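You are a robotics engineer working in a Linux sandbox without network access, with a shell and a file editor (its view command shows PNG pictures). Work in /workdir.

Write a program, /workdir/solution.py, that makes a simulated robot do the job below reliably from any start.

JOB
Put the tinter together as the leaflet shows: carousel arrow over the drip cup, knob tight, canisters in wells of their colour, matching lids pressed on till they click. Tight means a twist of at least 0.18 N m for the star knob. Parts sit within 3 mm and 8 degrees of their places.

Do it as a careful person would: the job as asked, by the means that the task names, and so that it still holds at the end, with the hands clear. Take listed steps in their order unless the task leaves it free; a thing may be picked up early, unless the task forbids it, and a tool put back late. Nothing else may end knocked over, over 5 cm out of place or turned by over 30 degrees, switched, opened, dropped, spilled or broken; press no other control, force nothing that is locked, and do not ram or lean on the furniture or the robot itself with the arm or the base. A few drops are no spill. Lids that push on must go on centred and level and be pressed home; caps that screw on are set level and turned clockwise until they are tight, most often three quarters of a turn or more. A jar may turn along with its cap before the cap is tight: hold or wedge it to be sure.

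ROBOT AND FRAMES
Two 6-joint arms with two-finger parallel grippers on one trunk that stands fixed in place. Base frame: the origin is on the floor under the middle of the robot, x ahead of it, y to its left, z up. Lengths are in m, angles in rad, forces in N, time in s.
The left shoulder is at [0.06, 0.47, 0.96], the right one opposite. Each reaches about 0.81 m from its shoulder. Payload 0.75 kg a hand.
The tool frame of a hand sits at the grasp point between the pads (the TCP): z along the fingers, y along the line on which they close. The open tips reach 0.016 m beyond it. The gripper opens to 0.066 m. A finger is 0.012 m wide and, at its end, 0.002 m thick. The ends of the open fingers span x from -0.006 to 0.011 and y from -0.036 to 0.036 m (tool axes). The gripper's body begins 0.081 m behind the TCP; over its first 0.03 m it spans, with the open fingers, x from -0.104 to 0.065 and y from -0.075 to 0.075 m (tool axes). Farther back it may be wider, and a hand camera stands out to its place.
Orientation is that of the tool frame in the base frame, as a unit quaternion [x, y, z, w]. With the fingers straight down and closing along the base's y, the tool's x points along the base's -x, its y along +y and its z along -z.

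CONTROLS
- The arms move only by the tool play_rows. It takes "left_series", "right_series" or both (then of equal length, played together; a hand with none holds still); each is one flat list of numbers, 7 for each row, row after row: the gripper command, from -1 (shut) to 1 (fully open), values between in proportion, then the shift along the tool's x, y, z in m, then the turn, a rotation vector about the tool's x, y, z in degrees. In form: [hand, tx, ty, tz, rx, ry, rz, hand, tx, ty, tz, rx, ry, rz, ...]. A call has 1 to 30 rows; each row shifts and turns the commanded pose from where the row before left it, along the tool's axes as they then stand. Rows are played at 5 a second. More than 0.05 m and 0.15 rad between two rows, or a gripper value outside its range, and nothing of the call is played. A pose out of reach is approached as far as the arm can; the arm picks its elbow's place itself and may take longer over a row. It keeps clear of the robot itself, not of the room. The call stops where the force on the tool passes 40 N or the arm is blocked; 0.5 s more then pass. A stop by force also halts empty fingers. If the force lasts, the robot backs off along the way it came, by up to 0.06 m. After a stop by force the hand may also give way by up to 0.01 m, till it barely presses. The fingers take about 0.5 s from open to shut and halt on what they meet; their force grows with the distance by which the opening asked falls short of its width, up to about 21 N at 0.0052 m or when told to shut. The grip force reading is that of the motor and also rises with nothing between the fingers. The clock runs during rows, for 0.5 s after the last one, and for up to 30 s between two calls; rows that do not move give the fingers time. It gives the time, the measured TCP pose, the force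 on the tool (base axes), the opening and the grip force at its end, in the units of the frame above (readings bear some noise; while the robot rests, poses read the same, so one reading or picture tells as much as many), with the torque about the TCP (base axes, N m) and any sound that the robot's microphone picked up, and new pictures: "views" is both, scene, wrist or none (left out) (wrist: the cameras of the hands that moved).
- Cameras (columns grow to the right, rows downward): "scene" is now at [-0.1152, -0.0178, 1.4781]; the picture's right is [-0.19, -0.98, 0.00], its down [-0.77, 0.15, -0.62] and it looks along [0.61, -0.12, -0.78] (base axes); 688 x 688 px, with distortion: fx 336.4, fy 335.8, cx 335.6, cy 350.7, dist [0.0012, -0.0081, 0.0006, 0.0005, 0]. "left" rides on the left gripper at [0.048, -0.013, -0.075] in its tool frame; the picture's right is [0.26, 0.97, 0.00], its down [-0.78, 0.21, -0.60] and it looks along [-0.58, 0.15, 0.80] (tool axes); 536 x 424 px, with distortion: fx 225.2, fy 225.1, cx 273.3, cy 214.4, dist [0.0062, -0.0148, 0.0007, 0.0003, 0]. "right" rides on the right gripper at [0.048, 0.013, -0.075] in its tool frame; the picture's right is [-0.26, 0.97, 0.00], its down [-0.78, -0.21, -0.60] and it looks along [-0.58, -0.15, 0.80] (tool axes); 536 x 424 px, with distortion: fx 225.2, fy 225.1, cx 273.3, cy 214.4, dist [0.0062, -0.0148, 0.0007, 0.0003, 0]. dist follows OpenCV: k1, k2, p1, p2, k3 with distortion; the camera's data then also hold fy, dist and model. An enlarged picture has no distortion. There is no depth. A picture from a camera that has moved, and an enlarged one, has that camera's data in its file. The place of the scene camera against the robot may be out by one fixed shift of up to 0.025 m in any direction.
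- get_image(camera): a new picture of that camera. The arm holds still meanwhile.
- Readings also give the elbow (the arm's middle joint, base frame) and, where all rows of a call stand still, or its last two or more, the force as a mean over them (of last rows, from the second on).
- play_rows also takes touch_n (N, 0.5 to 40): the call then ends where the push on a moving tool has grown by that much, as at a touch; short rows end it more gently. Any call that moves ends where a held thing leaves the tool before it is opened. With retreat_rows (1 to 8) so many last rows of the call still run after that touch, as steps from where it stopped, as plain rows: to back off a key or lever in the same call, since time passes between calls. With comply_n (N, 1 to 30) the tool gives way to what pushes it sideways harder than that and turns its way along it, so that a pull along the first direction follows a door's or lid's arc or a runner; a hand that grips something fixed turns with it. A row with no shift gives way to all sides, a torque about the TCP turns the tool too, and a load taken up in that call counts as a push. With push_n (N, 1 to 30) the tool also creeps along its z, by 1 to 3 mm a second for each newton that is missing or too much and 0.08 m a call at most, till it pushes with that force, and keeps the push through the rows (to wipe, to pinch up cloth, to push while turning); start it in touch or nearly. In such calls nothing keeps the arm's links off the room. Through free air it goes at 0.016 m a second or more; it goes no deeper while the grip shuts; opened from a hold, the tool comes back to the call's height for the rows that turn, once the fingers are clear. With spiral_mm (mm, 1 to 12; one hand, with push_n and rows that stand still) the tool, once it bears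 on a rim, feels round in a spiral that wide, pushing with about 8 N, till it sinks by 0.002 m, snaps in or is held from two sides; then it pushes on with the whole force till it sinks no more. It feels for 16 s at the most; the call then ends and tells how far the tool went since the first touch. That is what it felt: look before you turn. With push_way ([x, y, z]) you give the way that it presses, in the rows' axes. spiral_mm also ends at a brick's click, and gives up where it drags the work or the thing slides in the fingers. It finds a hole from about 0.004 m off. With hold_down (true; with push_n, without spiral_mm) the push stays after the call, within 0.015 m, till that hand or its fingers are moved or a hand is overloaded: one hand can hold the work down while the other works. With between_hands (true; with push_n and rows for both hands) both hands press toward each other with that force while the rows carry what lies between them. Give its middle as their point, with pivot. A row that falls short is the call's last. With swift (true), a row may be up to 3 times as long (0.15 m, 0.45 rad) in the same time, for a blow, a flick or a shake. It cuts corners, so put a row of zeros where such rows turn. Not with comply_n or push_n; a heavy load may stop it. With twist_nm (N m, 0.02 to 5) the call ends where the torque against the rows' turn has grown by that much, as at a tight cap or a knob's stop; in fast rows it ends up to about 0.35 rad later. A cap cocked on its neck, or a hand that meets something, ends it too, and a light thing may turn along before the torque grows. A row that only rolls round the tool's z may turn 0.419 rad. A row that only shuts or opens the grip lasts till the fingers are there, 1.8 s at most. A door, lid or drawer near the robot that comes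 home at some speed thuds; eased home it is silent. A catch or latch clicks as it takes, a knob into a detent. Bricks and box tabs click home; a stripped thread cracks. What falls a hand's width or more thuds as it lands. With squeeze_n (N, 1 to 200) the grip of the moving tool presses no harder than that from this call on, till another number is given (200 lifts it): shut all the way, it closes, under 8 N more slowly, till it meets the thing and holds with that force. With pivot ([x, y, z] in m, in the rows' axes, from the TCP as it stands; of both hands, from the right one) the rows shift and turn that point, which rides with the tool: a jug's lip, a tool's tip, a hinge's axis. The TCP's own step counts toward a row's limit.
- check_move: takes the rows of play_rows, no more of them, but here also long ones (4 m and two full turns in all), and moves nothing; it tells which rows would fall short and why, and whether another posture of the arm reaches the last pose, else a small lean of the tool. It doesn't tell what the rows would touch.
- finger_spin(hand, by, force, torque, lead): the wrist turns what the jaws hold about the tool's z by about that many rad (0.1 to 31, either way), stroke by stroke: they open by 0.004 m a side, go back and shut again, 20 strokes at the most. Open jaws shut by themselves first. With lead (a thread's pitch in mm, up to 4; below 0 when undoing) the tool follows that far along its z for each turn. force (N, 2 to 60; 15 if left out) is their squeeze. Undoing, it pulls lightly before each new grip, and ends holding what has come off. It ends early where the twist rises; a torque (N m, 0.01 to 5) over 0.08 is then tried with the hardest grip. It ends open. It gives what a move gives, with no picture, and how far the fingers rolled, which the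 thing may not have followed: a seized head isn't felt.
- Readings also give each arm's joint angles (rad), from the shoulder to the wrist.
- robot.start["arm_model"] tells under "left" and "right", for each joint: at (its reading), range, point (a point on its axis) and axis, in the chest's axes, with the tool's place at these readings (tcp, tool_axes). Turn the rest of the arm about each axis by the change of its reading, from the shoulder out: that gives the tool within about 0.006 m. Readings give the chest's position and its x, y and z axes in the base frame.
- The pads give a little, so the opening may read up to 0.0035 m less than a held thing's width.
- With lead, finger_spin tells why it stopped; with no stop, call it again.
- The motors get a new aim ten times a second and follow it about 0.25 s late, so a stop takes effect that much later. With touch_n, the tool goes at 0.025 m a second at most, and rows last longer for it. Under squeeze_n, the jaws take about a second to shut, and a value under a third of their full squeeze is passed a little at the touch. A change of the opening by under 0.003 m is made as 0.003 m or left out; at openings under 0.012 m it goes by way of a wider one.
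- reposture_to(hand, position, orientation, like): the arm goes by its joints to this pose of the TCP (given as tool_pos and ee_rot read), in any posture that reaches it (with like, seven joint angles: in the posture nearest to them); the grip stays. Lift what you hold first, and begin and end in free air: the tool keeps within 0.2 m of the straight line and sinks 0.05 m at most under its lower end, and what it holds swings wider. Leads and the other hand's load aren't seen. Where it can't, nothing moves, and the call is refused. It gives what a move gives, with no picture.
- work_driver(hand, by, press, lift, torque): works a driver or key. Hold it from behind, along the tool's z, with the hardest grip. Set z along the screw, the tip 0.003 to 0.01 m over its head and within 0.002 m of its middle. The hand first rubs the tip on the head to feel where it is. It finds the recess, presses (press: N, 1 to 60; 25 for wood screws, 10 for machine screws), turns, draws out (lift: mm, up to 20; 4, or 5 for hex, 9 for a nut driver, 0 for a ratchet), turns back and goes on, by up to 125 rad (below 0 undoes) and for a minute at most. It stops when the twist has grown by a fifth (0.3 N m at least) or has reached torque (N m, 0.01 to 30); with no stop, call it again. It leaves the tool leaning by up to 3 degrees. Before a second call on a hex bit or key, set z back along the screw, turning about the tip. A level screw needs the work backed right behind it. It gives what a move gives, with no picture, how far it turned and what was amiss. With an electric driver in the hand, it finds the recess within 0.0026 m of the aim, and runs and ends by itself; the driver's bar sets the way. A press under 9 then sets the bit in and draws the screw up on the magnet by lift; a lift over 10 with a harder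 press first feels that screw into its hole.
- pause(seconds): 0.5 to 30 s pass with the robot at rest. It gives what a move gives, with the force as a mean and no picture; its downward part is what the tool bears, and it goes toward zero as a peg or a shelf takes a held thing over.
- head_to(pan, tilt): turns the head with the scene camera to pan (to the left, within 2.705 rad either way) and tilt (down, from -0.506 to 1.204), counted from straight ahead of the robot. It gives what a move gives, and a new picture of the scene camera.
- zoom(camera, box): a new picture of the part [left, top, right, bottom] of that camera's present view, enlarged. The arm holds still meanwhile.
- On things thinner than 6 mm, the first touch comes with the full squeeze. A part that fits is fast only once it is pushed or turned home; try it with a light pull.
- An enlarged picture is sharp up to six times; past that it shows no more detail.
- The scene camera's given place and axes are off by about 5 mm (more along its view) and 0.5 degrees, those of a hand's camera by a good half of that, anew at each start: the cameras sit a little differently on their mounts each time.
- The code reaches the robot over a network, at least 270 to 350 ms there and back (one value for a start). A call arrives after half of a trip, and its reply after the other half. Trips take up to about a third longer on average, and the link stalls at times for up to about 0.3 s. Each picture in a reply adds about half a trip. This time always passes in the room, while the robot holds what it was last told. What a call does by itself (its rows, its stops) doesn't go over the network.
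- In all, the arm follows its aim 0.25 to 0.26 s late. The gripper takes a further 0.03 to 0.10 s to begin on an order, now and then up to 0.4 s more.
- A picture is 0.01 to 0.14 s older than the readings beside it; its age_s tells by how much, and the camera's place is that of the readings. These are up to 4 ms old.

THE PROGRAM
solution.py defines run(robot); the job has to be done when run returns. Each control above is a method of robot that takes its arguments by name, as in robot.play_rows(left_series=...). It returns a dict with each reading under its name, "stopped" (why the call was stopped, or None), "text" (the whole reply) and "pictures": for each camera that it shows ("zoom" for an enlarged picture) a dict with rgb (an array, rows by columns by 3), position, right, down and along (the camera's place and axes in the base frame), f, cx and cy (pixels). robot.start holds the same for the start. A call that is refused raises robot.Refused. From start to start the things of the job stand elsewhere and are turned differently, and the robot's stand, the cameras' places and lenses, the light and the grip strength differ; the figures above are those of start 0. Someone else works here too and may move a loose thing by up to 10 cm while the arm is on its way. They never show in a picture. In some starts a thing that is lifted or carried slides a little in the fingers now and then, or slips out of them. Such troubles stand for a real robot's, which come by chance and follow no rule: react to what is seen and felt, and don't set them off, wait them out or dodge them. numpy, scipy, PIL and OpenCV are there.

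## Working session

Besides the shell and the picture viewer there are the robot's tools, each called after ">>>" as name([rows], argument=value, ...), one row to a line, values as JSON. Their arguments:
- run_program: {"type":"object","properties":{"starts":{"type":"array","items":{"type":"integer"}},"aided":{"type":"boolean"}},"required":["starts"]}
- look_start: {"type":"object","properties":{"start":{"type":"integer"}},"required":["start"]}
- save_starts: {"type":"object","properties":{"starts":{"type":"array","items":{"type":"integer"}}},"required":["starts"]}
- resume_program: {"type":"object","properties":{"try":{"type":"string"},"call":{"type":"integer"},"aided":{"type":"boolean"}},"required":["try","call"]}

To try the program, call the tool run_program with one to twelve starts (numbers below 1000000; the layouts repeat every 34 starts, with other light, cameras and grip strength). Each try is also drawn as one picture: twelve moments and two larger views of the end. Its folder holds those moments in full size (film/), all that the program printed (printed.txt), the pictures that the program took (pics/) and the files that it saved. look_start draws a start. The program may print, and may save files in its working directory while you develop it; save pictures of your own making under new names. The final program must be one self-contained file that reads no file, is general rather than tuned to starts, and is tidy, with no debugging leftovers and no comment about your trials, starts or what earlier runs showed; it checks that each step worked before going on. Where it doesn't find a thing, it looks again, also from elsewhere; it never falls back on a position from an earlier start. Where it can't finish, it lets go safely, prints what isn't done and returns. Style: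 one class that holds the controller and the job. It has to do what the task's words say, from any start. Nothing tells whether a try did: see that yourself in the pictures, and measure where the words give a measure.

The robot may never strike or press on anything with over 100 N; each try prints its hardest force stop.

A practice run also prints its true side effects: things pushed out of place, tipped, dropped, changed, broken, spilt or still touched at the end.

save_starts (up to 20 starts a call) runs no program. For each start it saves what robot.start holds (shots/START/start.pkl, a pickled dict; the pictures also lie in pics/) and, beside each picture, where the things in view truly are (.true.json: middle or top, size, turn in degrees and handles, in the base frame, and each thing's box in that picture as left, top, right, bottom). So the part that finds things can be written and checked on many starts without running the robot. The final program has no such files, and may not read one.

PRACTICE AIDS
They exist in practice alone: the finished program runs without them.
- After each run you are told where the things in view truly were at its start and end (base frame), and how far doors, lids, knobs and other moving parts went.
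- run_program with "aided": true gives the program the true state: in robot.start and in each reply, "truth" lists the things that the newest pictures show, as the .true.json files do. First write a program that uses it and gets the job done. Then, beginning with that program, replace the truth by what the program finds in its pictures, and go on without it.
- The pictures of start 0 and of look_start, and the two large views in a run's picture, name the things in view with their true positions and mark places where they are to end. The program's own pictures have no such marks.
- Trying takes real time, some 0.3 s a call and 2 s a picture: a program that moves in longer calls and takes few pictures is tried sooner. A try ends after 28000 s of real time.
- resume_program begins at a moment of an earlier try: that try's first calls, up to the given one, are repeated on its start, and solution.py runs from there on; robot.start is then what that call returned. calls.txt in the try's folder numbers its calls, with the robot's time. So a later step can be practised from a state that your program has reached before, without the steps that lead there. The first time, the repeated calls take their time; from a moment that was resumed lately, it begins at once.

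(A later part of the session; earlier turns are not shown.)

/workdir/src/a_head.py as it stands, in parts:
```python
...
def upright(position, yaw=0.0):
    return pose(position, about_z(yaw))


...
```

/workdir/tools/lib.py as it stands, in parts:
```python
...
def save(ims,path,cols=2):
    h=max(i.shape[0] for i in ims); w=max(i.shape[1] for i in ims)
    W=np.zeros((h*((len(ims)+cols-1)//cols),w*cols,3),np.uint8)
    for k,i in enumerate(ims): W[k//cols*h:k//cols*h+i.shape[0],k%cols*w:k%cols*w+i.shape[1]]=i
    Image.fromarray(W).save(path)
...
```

>>> run_program(starts=[0,2])

```text
start 0: the program ran to its end; ended at 569 s after 346 calls; force stops 0; side effects: none; picture: runs/032_start0/film.png
truly, at the start (base frame, m): drip cup middle [0.387, 0.303, 0.756], turned -68.0 degrees; tinter carousel middle [0.503, 0.118, 0.757], turned -101.0 degrees; brass spacer middle [0.486, 0.356, 0.744], turned -81.0 degrees; red tint canister middle [0.318, -0.406, 0.777], turned -16.0 degrees; tint stirrer middle [0.621, -0.195, 0.794], turned 35.0 degrees; pump plunger middle [0.73, -0.292, 0.799], turned -73.0 degrees; yellow tint canister middle [0.337, -0.219, 0.777], turned -9.0 degrees; tint stirrer middle [0.631, -0.331, 0.794], turned -8.0 degrees; pump plunger middle [0.745, -0.339, 0.799], turned -73.0 degrees; blue tint canister middle [0.374, -0.495, 0.777], turned 27.0 degrees; tint stirrer middle [0.637, -0.399, 0.794], turned 5.0 degrees; pump plunger middle [0.76, -0.387, 0.799], turned -73.0 degrees; green tint canister middle [0.319, -0.299, 0.777], turned 23.0 degrees; tint stirrer middle [0.593, -0.462, 0.794], turned -10.0 degrees; pump plunger middle [0.774, -0.435, 0.799], turned -73.0 degrees; star knob middle [0.617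, 0.303, 0.754], turned -74.0 degrees
truly, at the end (base frame, m): drip cup middle [0.393, 0.302, 0.756], turned -68.0 degrees; tinter carousel middle [0.503, 0.118, 0.757], turned -101.0 degrees; brass spacer middle [0.488, 0.356, 0.744], turned -81.0 degrees; red tint canister middle [0.319, -0.41, 0.777], turned -12.0 degrees; tint stirrer middle [0.675, -0.287, 0.752], turned 152.0 degrees; pump plunger middle [0.725, -0.294, 0.799], turned -67.0 degrees; yellow tint canister middle [0.339, -0.211, 0.777], turned -15.0 degrees; tint stirrer middle [0.544, -0.276, 0.752], turned 81.0 degrees; pump plunger middle [0.74, -0.342, 0.799], turned -74.0 degrees; blue tint canister middle [0.375, -0.496, 0.777], turned 26.0 degrees; tint stirrer middle [0.57, -0.331, 0.752], turned 52.0 degrees; pump plunger middle [0.754, -0.389, 0.799], turned -71.0 degrees; green tint canister middle [0.309, -0.271, 0.759], turned 18.0 degrees; tint stirrer middle [0.527, -0.529, 0.752], turned -55.0 degrees; pump plunger middle [0.768, -0.437, 0.799], turned -73.0 degrees; star knob middle [0.618, 0.304, 0.754], turned -74.0 degrees
85 t123 STOP stopped in row 5 (right hand): the held thing left the tool; the commanded pose is now the

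start 2: the program ran to its end; ended at 792 s after 348 calls; force stops 0; side effects: none; picture: runs/032_start2/film.png
truly, at the start (base frame, m): drip cup middle [0.418, 0.337, 0.756], turned -120.0 degrees; tinter carousel middle [0.499, 0.152, 0.757], turned -93.0 degrees; brass spacer middle [0.518, 0.356, 0.744], turned -63.0 degrees; red tint canister middle [0.425, -0.408, 0.777], turned -31.0 degrees; tint stirrer middle [0.605, -0.231, 0.794], turned 19.0 degrees; pump plunger middle [0.771, -0.27, 0.799], turned -106.0 degrees; yellow tint canister middle [0.389, -0.243, 0.777], turned 30.0 degrees; tint stirrer middle [0.639, -0.347, 0.794], turned 6.0 degrees; pump plunger middle [0.757, -0.318, 0.799], turned -106.0 degrees; blue tint canister middle [0.314, -0.383, 0.777], turned -15.0 degrees; tint stirrer middle [0.601, -0.412, 0.794], turned 13.0 degrees; pump plunger middle [0.743, -0.366, 0.799], turned -106.0 degrees; green tint canister middle [0.412, -0.329, 0.777], turned 0.0 degrees; tint stirrer middle [0.643, -0.496, 0.794], turned 0.0 degrees; pump plunger middle [0.729, -0.414, 0.799], turned -106.0 degrees; star knob middle [0.692, 0.327, 0.754], turned -110.0 degrees
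truly, at the end (base frame, m): drip cup middle [0.418, 0.338, 0.756], turned -120.0 degrees; tinter carousel middle [0.499, 0.152, 0.757], turned -93.0 degrees; brass spacer middle [0.519, 0.358, 0.744], turned -63.0 degrees; red tint canister middle [0.437, -0.41, 0.777], turned -39.0 degrees; tint stirrer middle [0.66, -0.142, 0.752], turned -5.0 degrees; pump plunger middle [0.77, -0.27, 0.799], turned -108.0 degrees; yellow tint canister middle [0.401, -0.236, 0.777], turned 32.0 degrees; tint stirrer middle [0.639, -0.347, 0.794], turned 6.0 degrees; pump plunger middle [0.755, -0.318, 0.799], turned -89.0 degrees; blue tint canister middle [0.321, -0.407, 0.777], turned -33.0 degrees; tint stirrer middle [0.544, -0.333, 0.763], turned 35.0 degrees; pump plunger middle [0.74, -0.366, 0.799], turned -110.0 degrees; green tint canister middle [0.349, -0.364, 0.772], turned -162.0 degrees; tint stirrer middle [0.597, -0.429, 0.752], turned 39.0 degrees; pump plunger middle [0.725, -0.413, 0.799], turned -103.0 degrees; star knob middle [0.695, 0.325, 0.754], turned -110.0 degrees
```

```bash
cd /workdir && for r in 032_start0 032_start2; do echo == $r; grep -v "look \[" runs/$r/trace.txt | grep -v "  survey" | grep -v "travel\|checkpoint\|TRUTH" | sed 's/np.float64//g' | cut -c1-200 | head -70; ls runs/$r | grep survey | tr '\n' ' '; done
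```

```text
== 032_start0
8 t8 mount left [1.4 -1.5 -1.2 -1.8 -1.0 0.4] 0.54
10 t8 mount right [-1.2 -0.5 2.3 1.1 -1.1 0.0] 0.39
18 t33   width 17.6 miss [0.7 -0.0 -0.5 -1.7 0.1 3.7] 14 0.86
21 t36 DROPPING plunger
23 t39 MISHAP the plunger slipped out of the fingers
30 t46   seek plunger ((0.58), [0.751, -0.401, 0.746], (1.0))
38 t59   width 17.6 miss [-0.1 1.4 0.7 3.8 -4.8 -0.6] 14 0.86
41 t62 DROPPING plunger
43 t65 MISHAP the plunger slipped out of the fingers
50 t72   seek plunger ((0.53), [0.764, -0.45, 0.746], (1.0))
60 t89   width 17.6 miss [-1.6 0.7 -3.4 2.3 4.6 2.9] 15 0.87
63 t91 DROPPING plunger
65 t95 MISHAP the plunger slipped out of the fingers
74 t105   seek plunger ((0.54), [0.736, -0.354, 0.746], (1.0))
83 t121   width 17.9 miss [0.6 -0.7 -0.2 -4.6 -2.7 1.1] 15 0.80
85 t123 STOP stopped in row 5 (right hand): the held thing left the tool; the commanded pose is now the measured one
85 t123 MISHAP the plunger slipped out of the fingers
93 t132   seek plunger ((0.57), [0.719, -0.306, 0.746], (1.0))
102 t148   width 8.7 miss [0.6 -0.5 0.2 1.8 -6.0 -0.1] 19 0.95
105 t150 DROPPING stirrer
107 t154 MISHAP the stirrer slipped out of the fingers
115 t162   seek stirrer ((0.45), [0.596, -0.282, 0.76], (-0.1)) ((0.43), [0.596, -0.281, 0.76], (-0.1)) ((0.32), [0.596, -0.282, 0.76], (-0.1))
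122 t195   width 8.7 miss [0.0 0.4 0.3 5.8 -3.7 -2.4] 17 1.00
125 t198 DROPPING stirrer
127 t201 MISHAP the stirrer slipped out of the fingers
133 t206   seek stirrer ((0.36), [0.698, -0.255, 0.76], (-0.1)) ((0.34), [0.583, -0.326, 0.76], (-0.1)) ((0.29), [0.584, -0.326, 0.76], (-0.1)) ((0.28), [0.583, -0.327, 0.76], (-0.1))
140 t238   width 8.7 miss [0.9 0.0 -1.3 -0.0 0.0 -1.8] 21 1.00
143 t241 DROPPING stirrer
145 t244 MISHAP the stirrer slipped out of the fingers
151 t249   seek stirrer ((0.25), [0.56, -0.506, 0.76], (-0.1)) ((0.24), [0.561, -0.506, 0.76], (-0.1)) ((0.18), [0.555, -0.5, 0.76], (-0.1))
160 t285   width 8.7 miss [0.0 -0.8 -0.7 1.8 -2.0 -2.7] 18 1.00
163 t288 DROPPING stirrer
165 t291 MISHAP the stirrer slipped out of the fingers
173 t300   seek red lid ((0.56), [0.501, -0.352, 0.74], (1.0))
173 t300   seek stirrer ((0.39), [0.589, -0.288, 0.76], (-0.1)) ((0.35), [0.589, -0.288, 0.76], (-0.1)) ((0.33), [0.589, -0.288, 0.76], (-0.1)) ((0.32), [0.602, -0.38, 0.76], (-0.1))
181 t333   width 44.8 miss [0.1 0.2 0.4 -0.5 1.3 -1.5] 132 0.88
184 t336 DROPPING green canister
186 t340 MISHAP the green canister slipped out of the fingers
193 t346   seek green canister ((0.27), [0.278, -0.244, 0.763], (0.0)) ((0.25), [0.307, -0.321, 0.763], (0.0))
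193 t346   seek yellow canister ((0.61), [0.32, -0.221, 0.74], (1.0))
201 t374   width 45.1 miss [-0.2 -0.8 0.9 -1.9 -1.1 -1.8] 134 0.88
204 t377 DROPPING red canister
206 t380 MISHAP the red canister slipped out of the fingers
213 t386   seek red canister ((0.56), [0.301, -0.422, 0.74], (1.0))
220 t399   width 45.1 miss [0.3 -0.5 -0.4 0.2 -0.1 -0.7] 131 0.91
223 t401 DROPPING blue canister
225 t405 MISHAP the blue canister slipped out of the fingers
231 t409   seek blue canister ((0.56), [0.359, -0.517, 0.74], (1.0))
240 t426   width 30.5 miss [1.4 0.3 1.0 2.0 0.1 2.6] 30 1.00
243 t428 DROPPING knob
245 t431 MISHAP the knob slipped out of the fingers
253 t440   seek knob ((0.31), [0.609, 0.293, 0.74], (1.0)) ((0.24), [0.597, 0.285, 0.752], (0.1)) ((0.18), [0.612, 0.294, 0.767], (-1.0))
262 t462   width 47.0 miss [0.4 0.1 -0.2 1.7 -6.1 -6.3] 82 0.71
265 t464 DROPPING green lid
267 t468 MISHAP the green lid slipped out of the fingers
274 t474   seek green lid ((0.52), [0.413, -0.422, 0.74], (1.0))
281 t487   width 45.6 miss [-0.3 1.1 -0.2 3.7 -3.8 4.9] 82 0.78
284 t490 DROPPING blue lid
286 t493 MISHAP the blue lid slipped out of the fingers
292 t498   seek blue lid ((0.67), [0.463, -0.263, 0.74], (1.0))
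299 t511   width 47.0 miss [-0.7 0.3 0.2 1.3 1.5 4.8] 81 0.62
302 t513 DROPPING yellow lid
304 t517 MISHAP the yellow lid slipped out of the fingers
310 t522   seek yellow lid ((0.62), [0.465, -0.511, 0.74], (1.0))
317 t534   width 44.0 miss [1.9 -0.8 0.5 -1.4 -5.0 1.8] 133 0.98
320 t537 DROPPING cup
322 t541 MISHAP the cup slipped out of the fingers
328 t545   seek cup ((0.64), [0.383, 0.29, 0.74], (1.0))
335 t557   width 28.6 miss [0.9 -0.7 0.9 -5.6 -1.2 -1.6] 66 0.50
338 t559 DROPPING spacer
survey_115.jpg survey_133.jpg survey_151.jpg survey_173.jpg survey_193.jpg survey_213.jpg survey_231.jpg survey_253.jpg survey_274.jpg survey_292.jpg survey_30.jpg survey_310.jpg survey_328.jpg survey_346.jpg survey_50.jpg survey_7.jpg survey_74.jpg survey_93.jpg == 032_start2
7 t6 mount left [-2.3 1.3 -0.5 -1.6 -1.6 -1.0] 0.63
9 t6 mount right [3.3 -0.3 -2.2 2.4 -0.4 -1.3] 0.41
17 t30   width 17.2 miss [0.5 0.2 0.9 1.5 -2.9 -1.7] 13 1.00
20 t32 DROPPING plunger
22 t36 MISHAP the plunger slipped out of the fingers
29 t42   seek plunger ((0.58), [0.741, -0.422, 0.746], (1.0))
38 t57   width 17.2 miss [0.5 0.9 -1.4 1.2 0.4 3.7] 13 1.00
41 t60 DROPPING plunger
43 t63 MISHAP the plunger slipped out of the fingers
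51 t71   seek plunger ((0.65), [0.769, -0.326, 0.746], (1.0))
60 t86   width 17.6 miss [-0.2 0.7 0.3 4.3 -0.7 5.5] 14 0.93
63 t89 DROPPING plunger
65 t92 MISHAP the plunger slipped out of the fingers
73 t101   seek plunger ((0.56), [0.753, -0.374, 0.746], (1.0))
81 t114   width 17.2 miss [0.9 -1.5 -0.3 -0.5 -0.3 1.0] 19 0.84
84 t117 DROPPING plunger
86 t120 MISHAP the plunger slipped out of the fingers
93 t127   seek plunger ((0.6), [0.783, -0.278, 0.746], (1.0))
100 t139   width 8.4 miss [1.6 0.2 -1.2 0.1 -5.2 2.1] 20 1.00
103 t142 DROPPING stirrer
105 t145 MISHAP the stirrer slipped out of the fingers
111 t149   seek stirrer ((0.49), [0.674, -0.203, 0.76], (-0.1)) ((0.15), [0.599, -0.411, 0.76], (-0.1))
118 t180   width 8.4 miss [1.3 -0.8 0.7 -0.2 -4.4 0.3] 20 1.00
121 t183 DROPPING stirrer
123 t186 MISHAP the stirrer slipped out of the fingers
129 t191   seek red lid ((0.31), [0.551, -0.33, 0.74], (1.0)) ((0.2), [0.556, -0.332, 0.756], (-1.0)) ((0.16), [0.548, -0.327, 0.764], (0.0))
129 t191   seek stirrer
136 t227   width 8.4 miss [0.8 -0.8 0.5 2.5 -5.7 -5.5] 20 1.00
139 t229 DROPPING stirrer
141 t233 MISHAP the stirrer slipped out of the fingers
147 t237   seek stirrer ((0.28), [0.639, -0.482, 0.76], (-0.1)) ((0.23), [0.639, -0.482, 0.76], (-0.1)) ((0.15), [0.637, -0.347, 0.76], (-0.1))
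152 t266 MISHAP the stirrer seems to have been moved
158 t271   seek stirrer
166 t304   width 44.8 miss [0.2 -0.3 1.6 -2.3 -4.9 -4.6] 116 0.88
169 t306 DROPPING green canister
171 t310 MISHAP the green canister slipped out of the fingers
178 t316   seek green canister
178 t316   seek stirrer
185 t357   width 44.8 miss [1.0 -0.5 0.4 1.9 -1.3 -1.8] 130 0.89
188 t360 DROPPING red canister
190 t363 MISHAP the red canister slipped out of the fingers
196 t367   seek green canister
196 t367   seek red canister ((0.66), [0.441, -0.411, 0.74], (1.0))
196 t367   seek stirrer
203 t408   width 44.8 miss [0.3 0.8 -0.8 1.3 -2.2 -1.5] 130 0.90
206 t410 DROPPING blue canister
208 t414 MISHAP the blue canister slipped out of the fingers
214 t418   seek green canister
214 t418   seek blue canister ((0.57), [0.324, -0.409, 0.74], (1.0))
214 t418   seek stirrer
222 t460   width 44.8 miss [-0.3 -0.0 0.4 -1.1 -3.9 -4.7] 123 0.87
225 t463 DROPPING yellow canister
227 t466 MISHAP the yellow canister slipped out of the fingers
234 t472   seek green canister
234 t472   seek yellow canister ((0.58), [0.404, -0.25, 0.74], (1.0))
234 t472   seek stirrer
244 t518   width 30.4 miss [2.8 -1.1 1.7 -5.8 -11.7 -3.6] 30 0.53
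247 t521 DROPPING knob
249 t524 MISHAP the knob slipped out of the fingers
258 t534   seek green canister
258 t534   seek stirrer
258 t534   seek knob ((0.34), [0.707, 0.318, 0.74], (1.0)) ((0.17), [0.71, 0.318, 0.767], (-1.0)) ((0.15), [0.698, 0.306, 0.752], (0.1))
265 t575   width 46.8 miss [2.4 -0.3 0.8 5.2 -8.9 -3.6] 75 0.76
268 t578 DROPPING green lid
270 t581 MISHAP the green lid slipped out of the fingers
276 t586   seek green canister
276 t586   seek green lid ((0.53), [0.55, -0.472, 0.74], (1.0))
276 t586   seek stirrer
283 t627   width 46.0 miss [-0.5 0.8 -0.3 2.8 0.6 4.9] 75 0.81
286 t629 DROPPING blue lid
survey_111.jpg survey_129.jpg survey_147.jpg survey_158.jpg survey_178.jpg survey_196.jpg survey_214.jpg survey_234.jpg survey_258.jpg survey_276.jpg survey_29.jpg survey_294.jpg survey_312.jpg survey_330.jpg survey_348.jpg survey_51.jpg survey_6.jpg survey_73.jpg survey_93.jpg 
```

```bash
cd /workdir && python - <<'EOF'
from PIL import Image
fs=['032_start0/survey_133','032_start0/survey_173','032_start0/survey_193','032_start2/survey_111','032_start2/survey_147','032_start2/survey_178']
W=Image.new('RGB',(1860,1040))
for k,f in enumerate(fs):
    im=Image.open('runs/%s.jpg'%f); w,h=im.size
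    W.paste(im.crop((w-620,110,w,630)),(k%3*620,k//3*520))
W.save('/tmp/m.jpg',quality=90)
EOF
```

```text
(no output)
```

View /tmp/m.jpg

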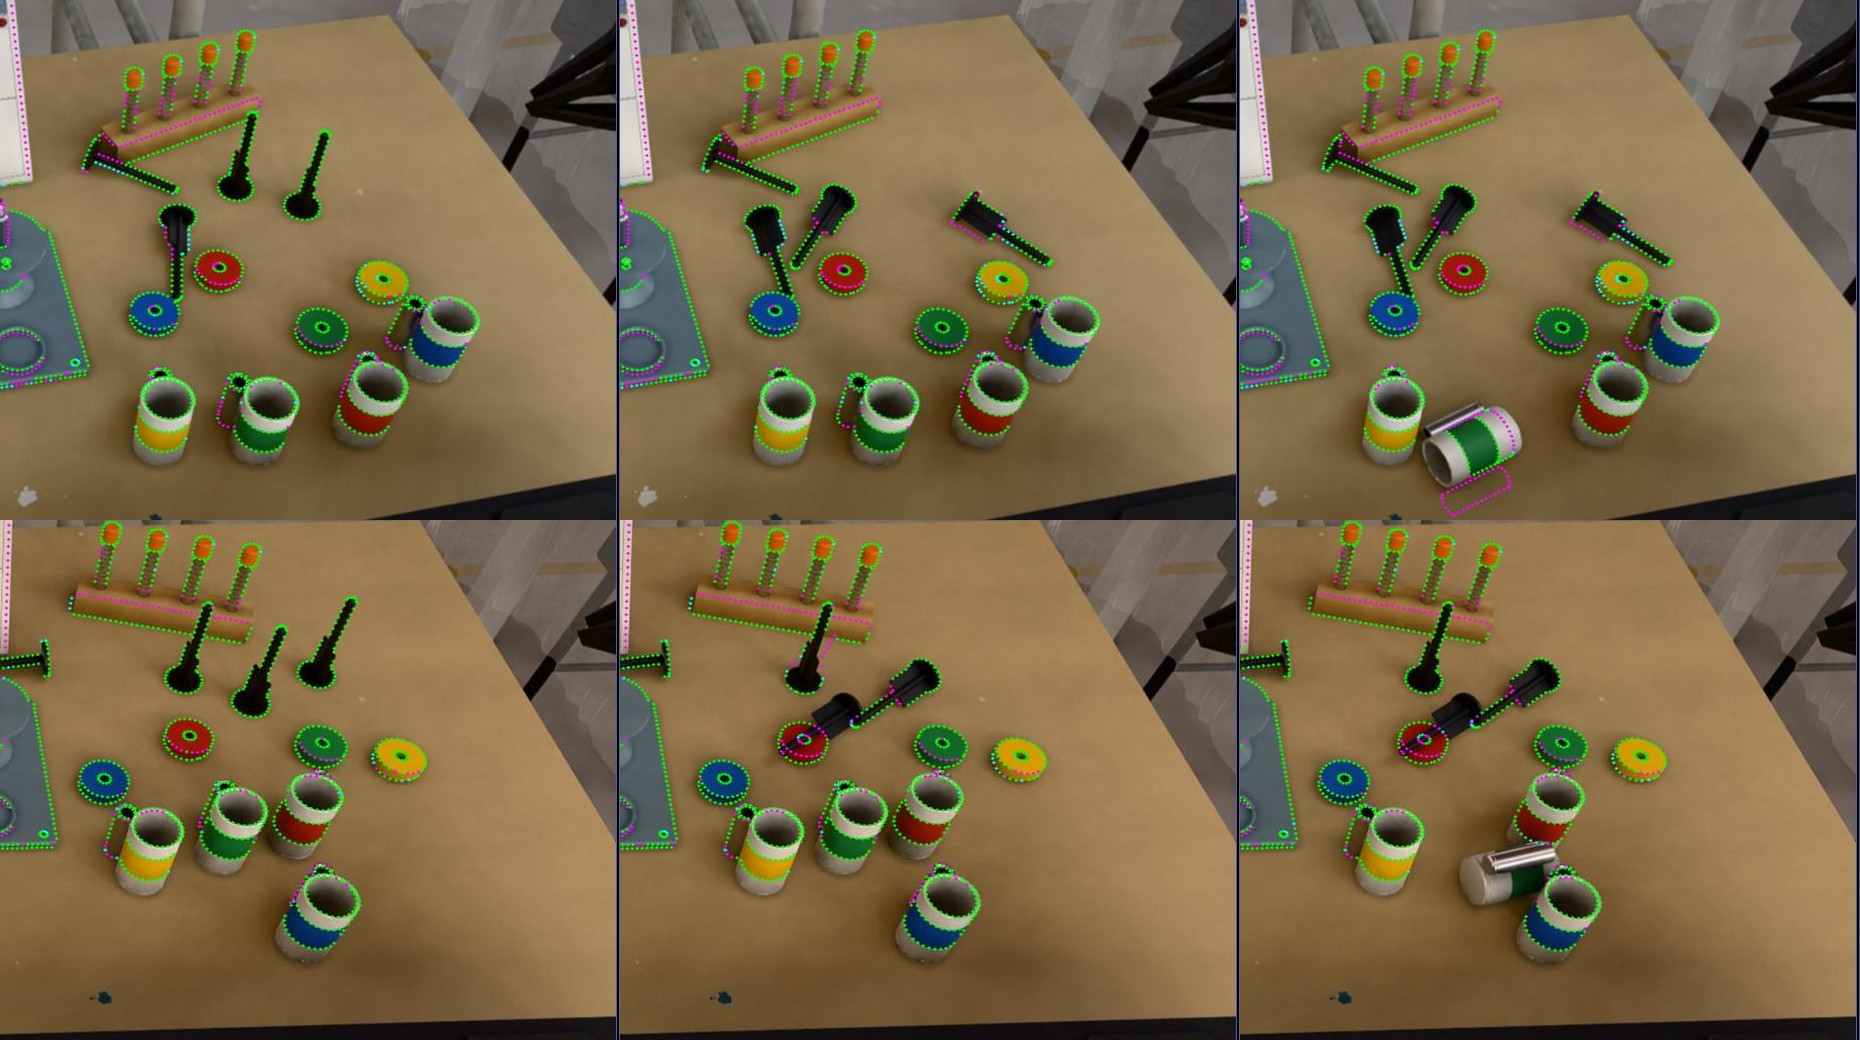

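```bash
cd /workdir && cp -r src /tmp/src_before_fallen && ls dev shots | head -80 | tr '\n' ' '
grep -l "map_afresh" dev/*.py; sed -n 1,40p dev/dry.py
```

```text
dev: armerr.pkl bench_search.py bundle.py cfg.json colours.pkl data.py dims.py dry.py fric.pkl harness.py maps.pkl plan_test.py s6.pkl show.py solution_dev.py src_v1 stats.py t_fallen.py t_survey.py  shots: 0 1 10 11 12 13 14 15 16 17 18 19 2 20 21 22 23 24 25 26 27 28 29 3 30 31 32 33 4 5 6 7 8 9 dev/t_survey.py
"""Kinematic dry run of the planner on stored maps."""
exec(open('/workdir/dev/harness.py').read())
import sys
class Dry(Assembler):
    cfg={}; verbose=False
    def say(s,*a):
        if s.verbose or a[0]=='MISHAP': print('   ',*map(fmt,a))
        if a[0]=='  travel': s.trav.append(a[1:])
        if len(a)>7 and isinstance(a[5],str) and a[5]=='cost': s.mv.append((a[0],max(a[6],a[7]),a[-1] if isinstance(a[-1],str) else 'way'))
    def checkpoint(s,k): pass
    def prepare(s):
        for arm in s.arms: s.park(arm)
    def survey(s):
        for arm in s.arms: s.park(arm)
    def scout(s,n): pass
    def swing(s,arm,q): arm.joints=q; arm.parked=False; s.follow(arm); s.swings+=1
    def set_jaws(s,arm,width,**o): arm.width=width or 0.03
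    def go(s,arm,tool):
        q=nearest(readings_for(arm,tool),arm.joints); s.swing(arm,q); s.swings-=1
    def take(s,arm,part,way):
        tool=part.pose@grasp_on(part.kind,*way[1:3]); s.park(s.other(arm))
        s.travel(arm,nearest(readings_for(arm,shifted(tool,LIFT*UP)),way[3:])); s.go(arm,tool)
        arm.width=HANDLING[part.kind].width; arm.held,arm.grip=part,inverse(arm.tool)@part.pose
        home=part.seat or seat_at(part.pose,RACK_DEPTH*(part.kind=='plunger' and stands(part.pose)))
        arm.home,part.seat=(home,0,way[3:]),None
        s.go(arm,shifted(tool,max(LIFT,home.depth+HOVER)*UP))
    def put(s,arm,seat,turn,like):
        part=arm.held; frame=pose_of(seat)@upright([0,0,0],turn); tool=frame@inverse(arm.grip)
        s.travel(arm,nearest(readings_for(arm,shifted(tool,(seat.depth+HOVER)*UP)),like)); s.go(arm,tool)
        arm.held,part.seat,part.pose=None,seat if seat.host else None,frame
        arm.width+=JAW_ROOM; s.go(arm,shifted(tool,LIFT*UP))
    def tighten(s,knob):
        arm,way,angle=s.plan_strokes(knob); s.mv.append(('stroke%d'%round(angle/DEG),way[0],'final')); s.park(s.other(arm))
        s.travel(arm,nearest(readings_for(arm,shifted(knob.pose@grasp_on('knob',*way[1:3]),LIFT*UP)),way[3:]))
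        knob.fast=True; knob.pose=shifted(knob.pose,-.0074*UP)
    def press_home(s,lid): lid.fast=True
def dry(things,verbose=False,start=pickle.load(open('/workdir/shots/0/start.pkl','rb'))):
    R=type('R',(),dict(start=start,Refused=KeyError)); j=Dry(R); j.verbose=verbose; j.trav=[]; j.mv=[]; j.swings=0
    j.things=things
    if not j.named('rack'):
```

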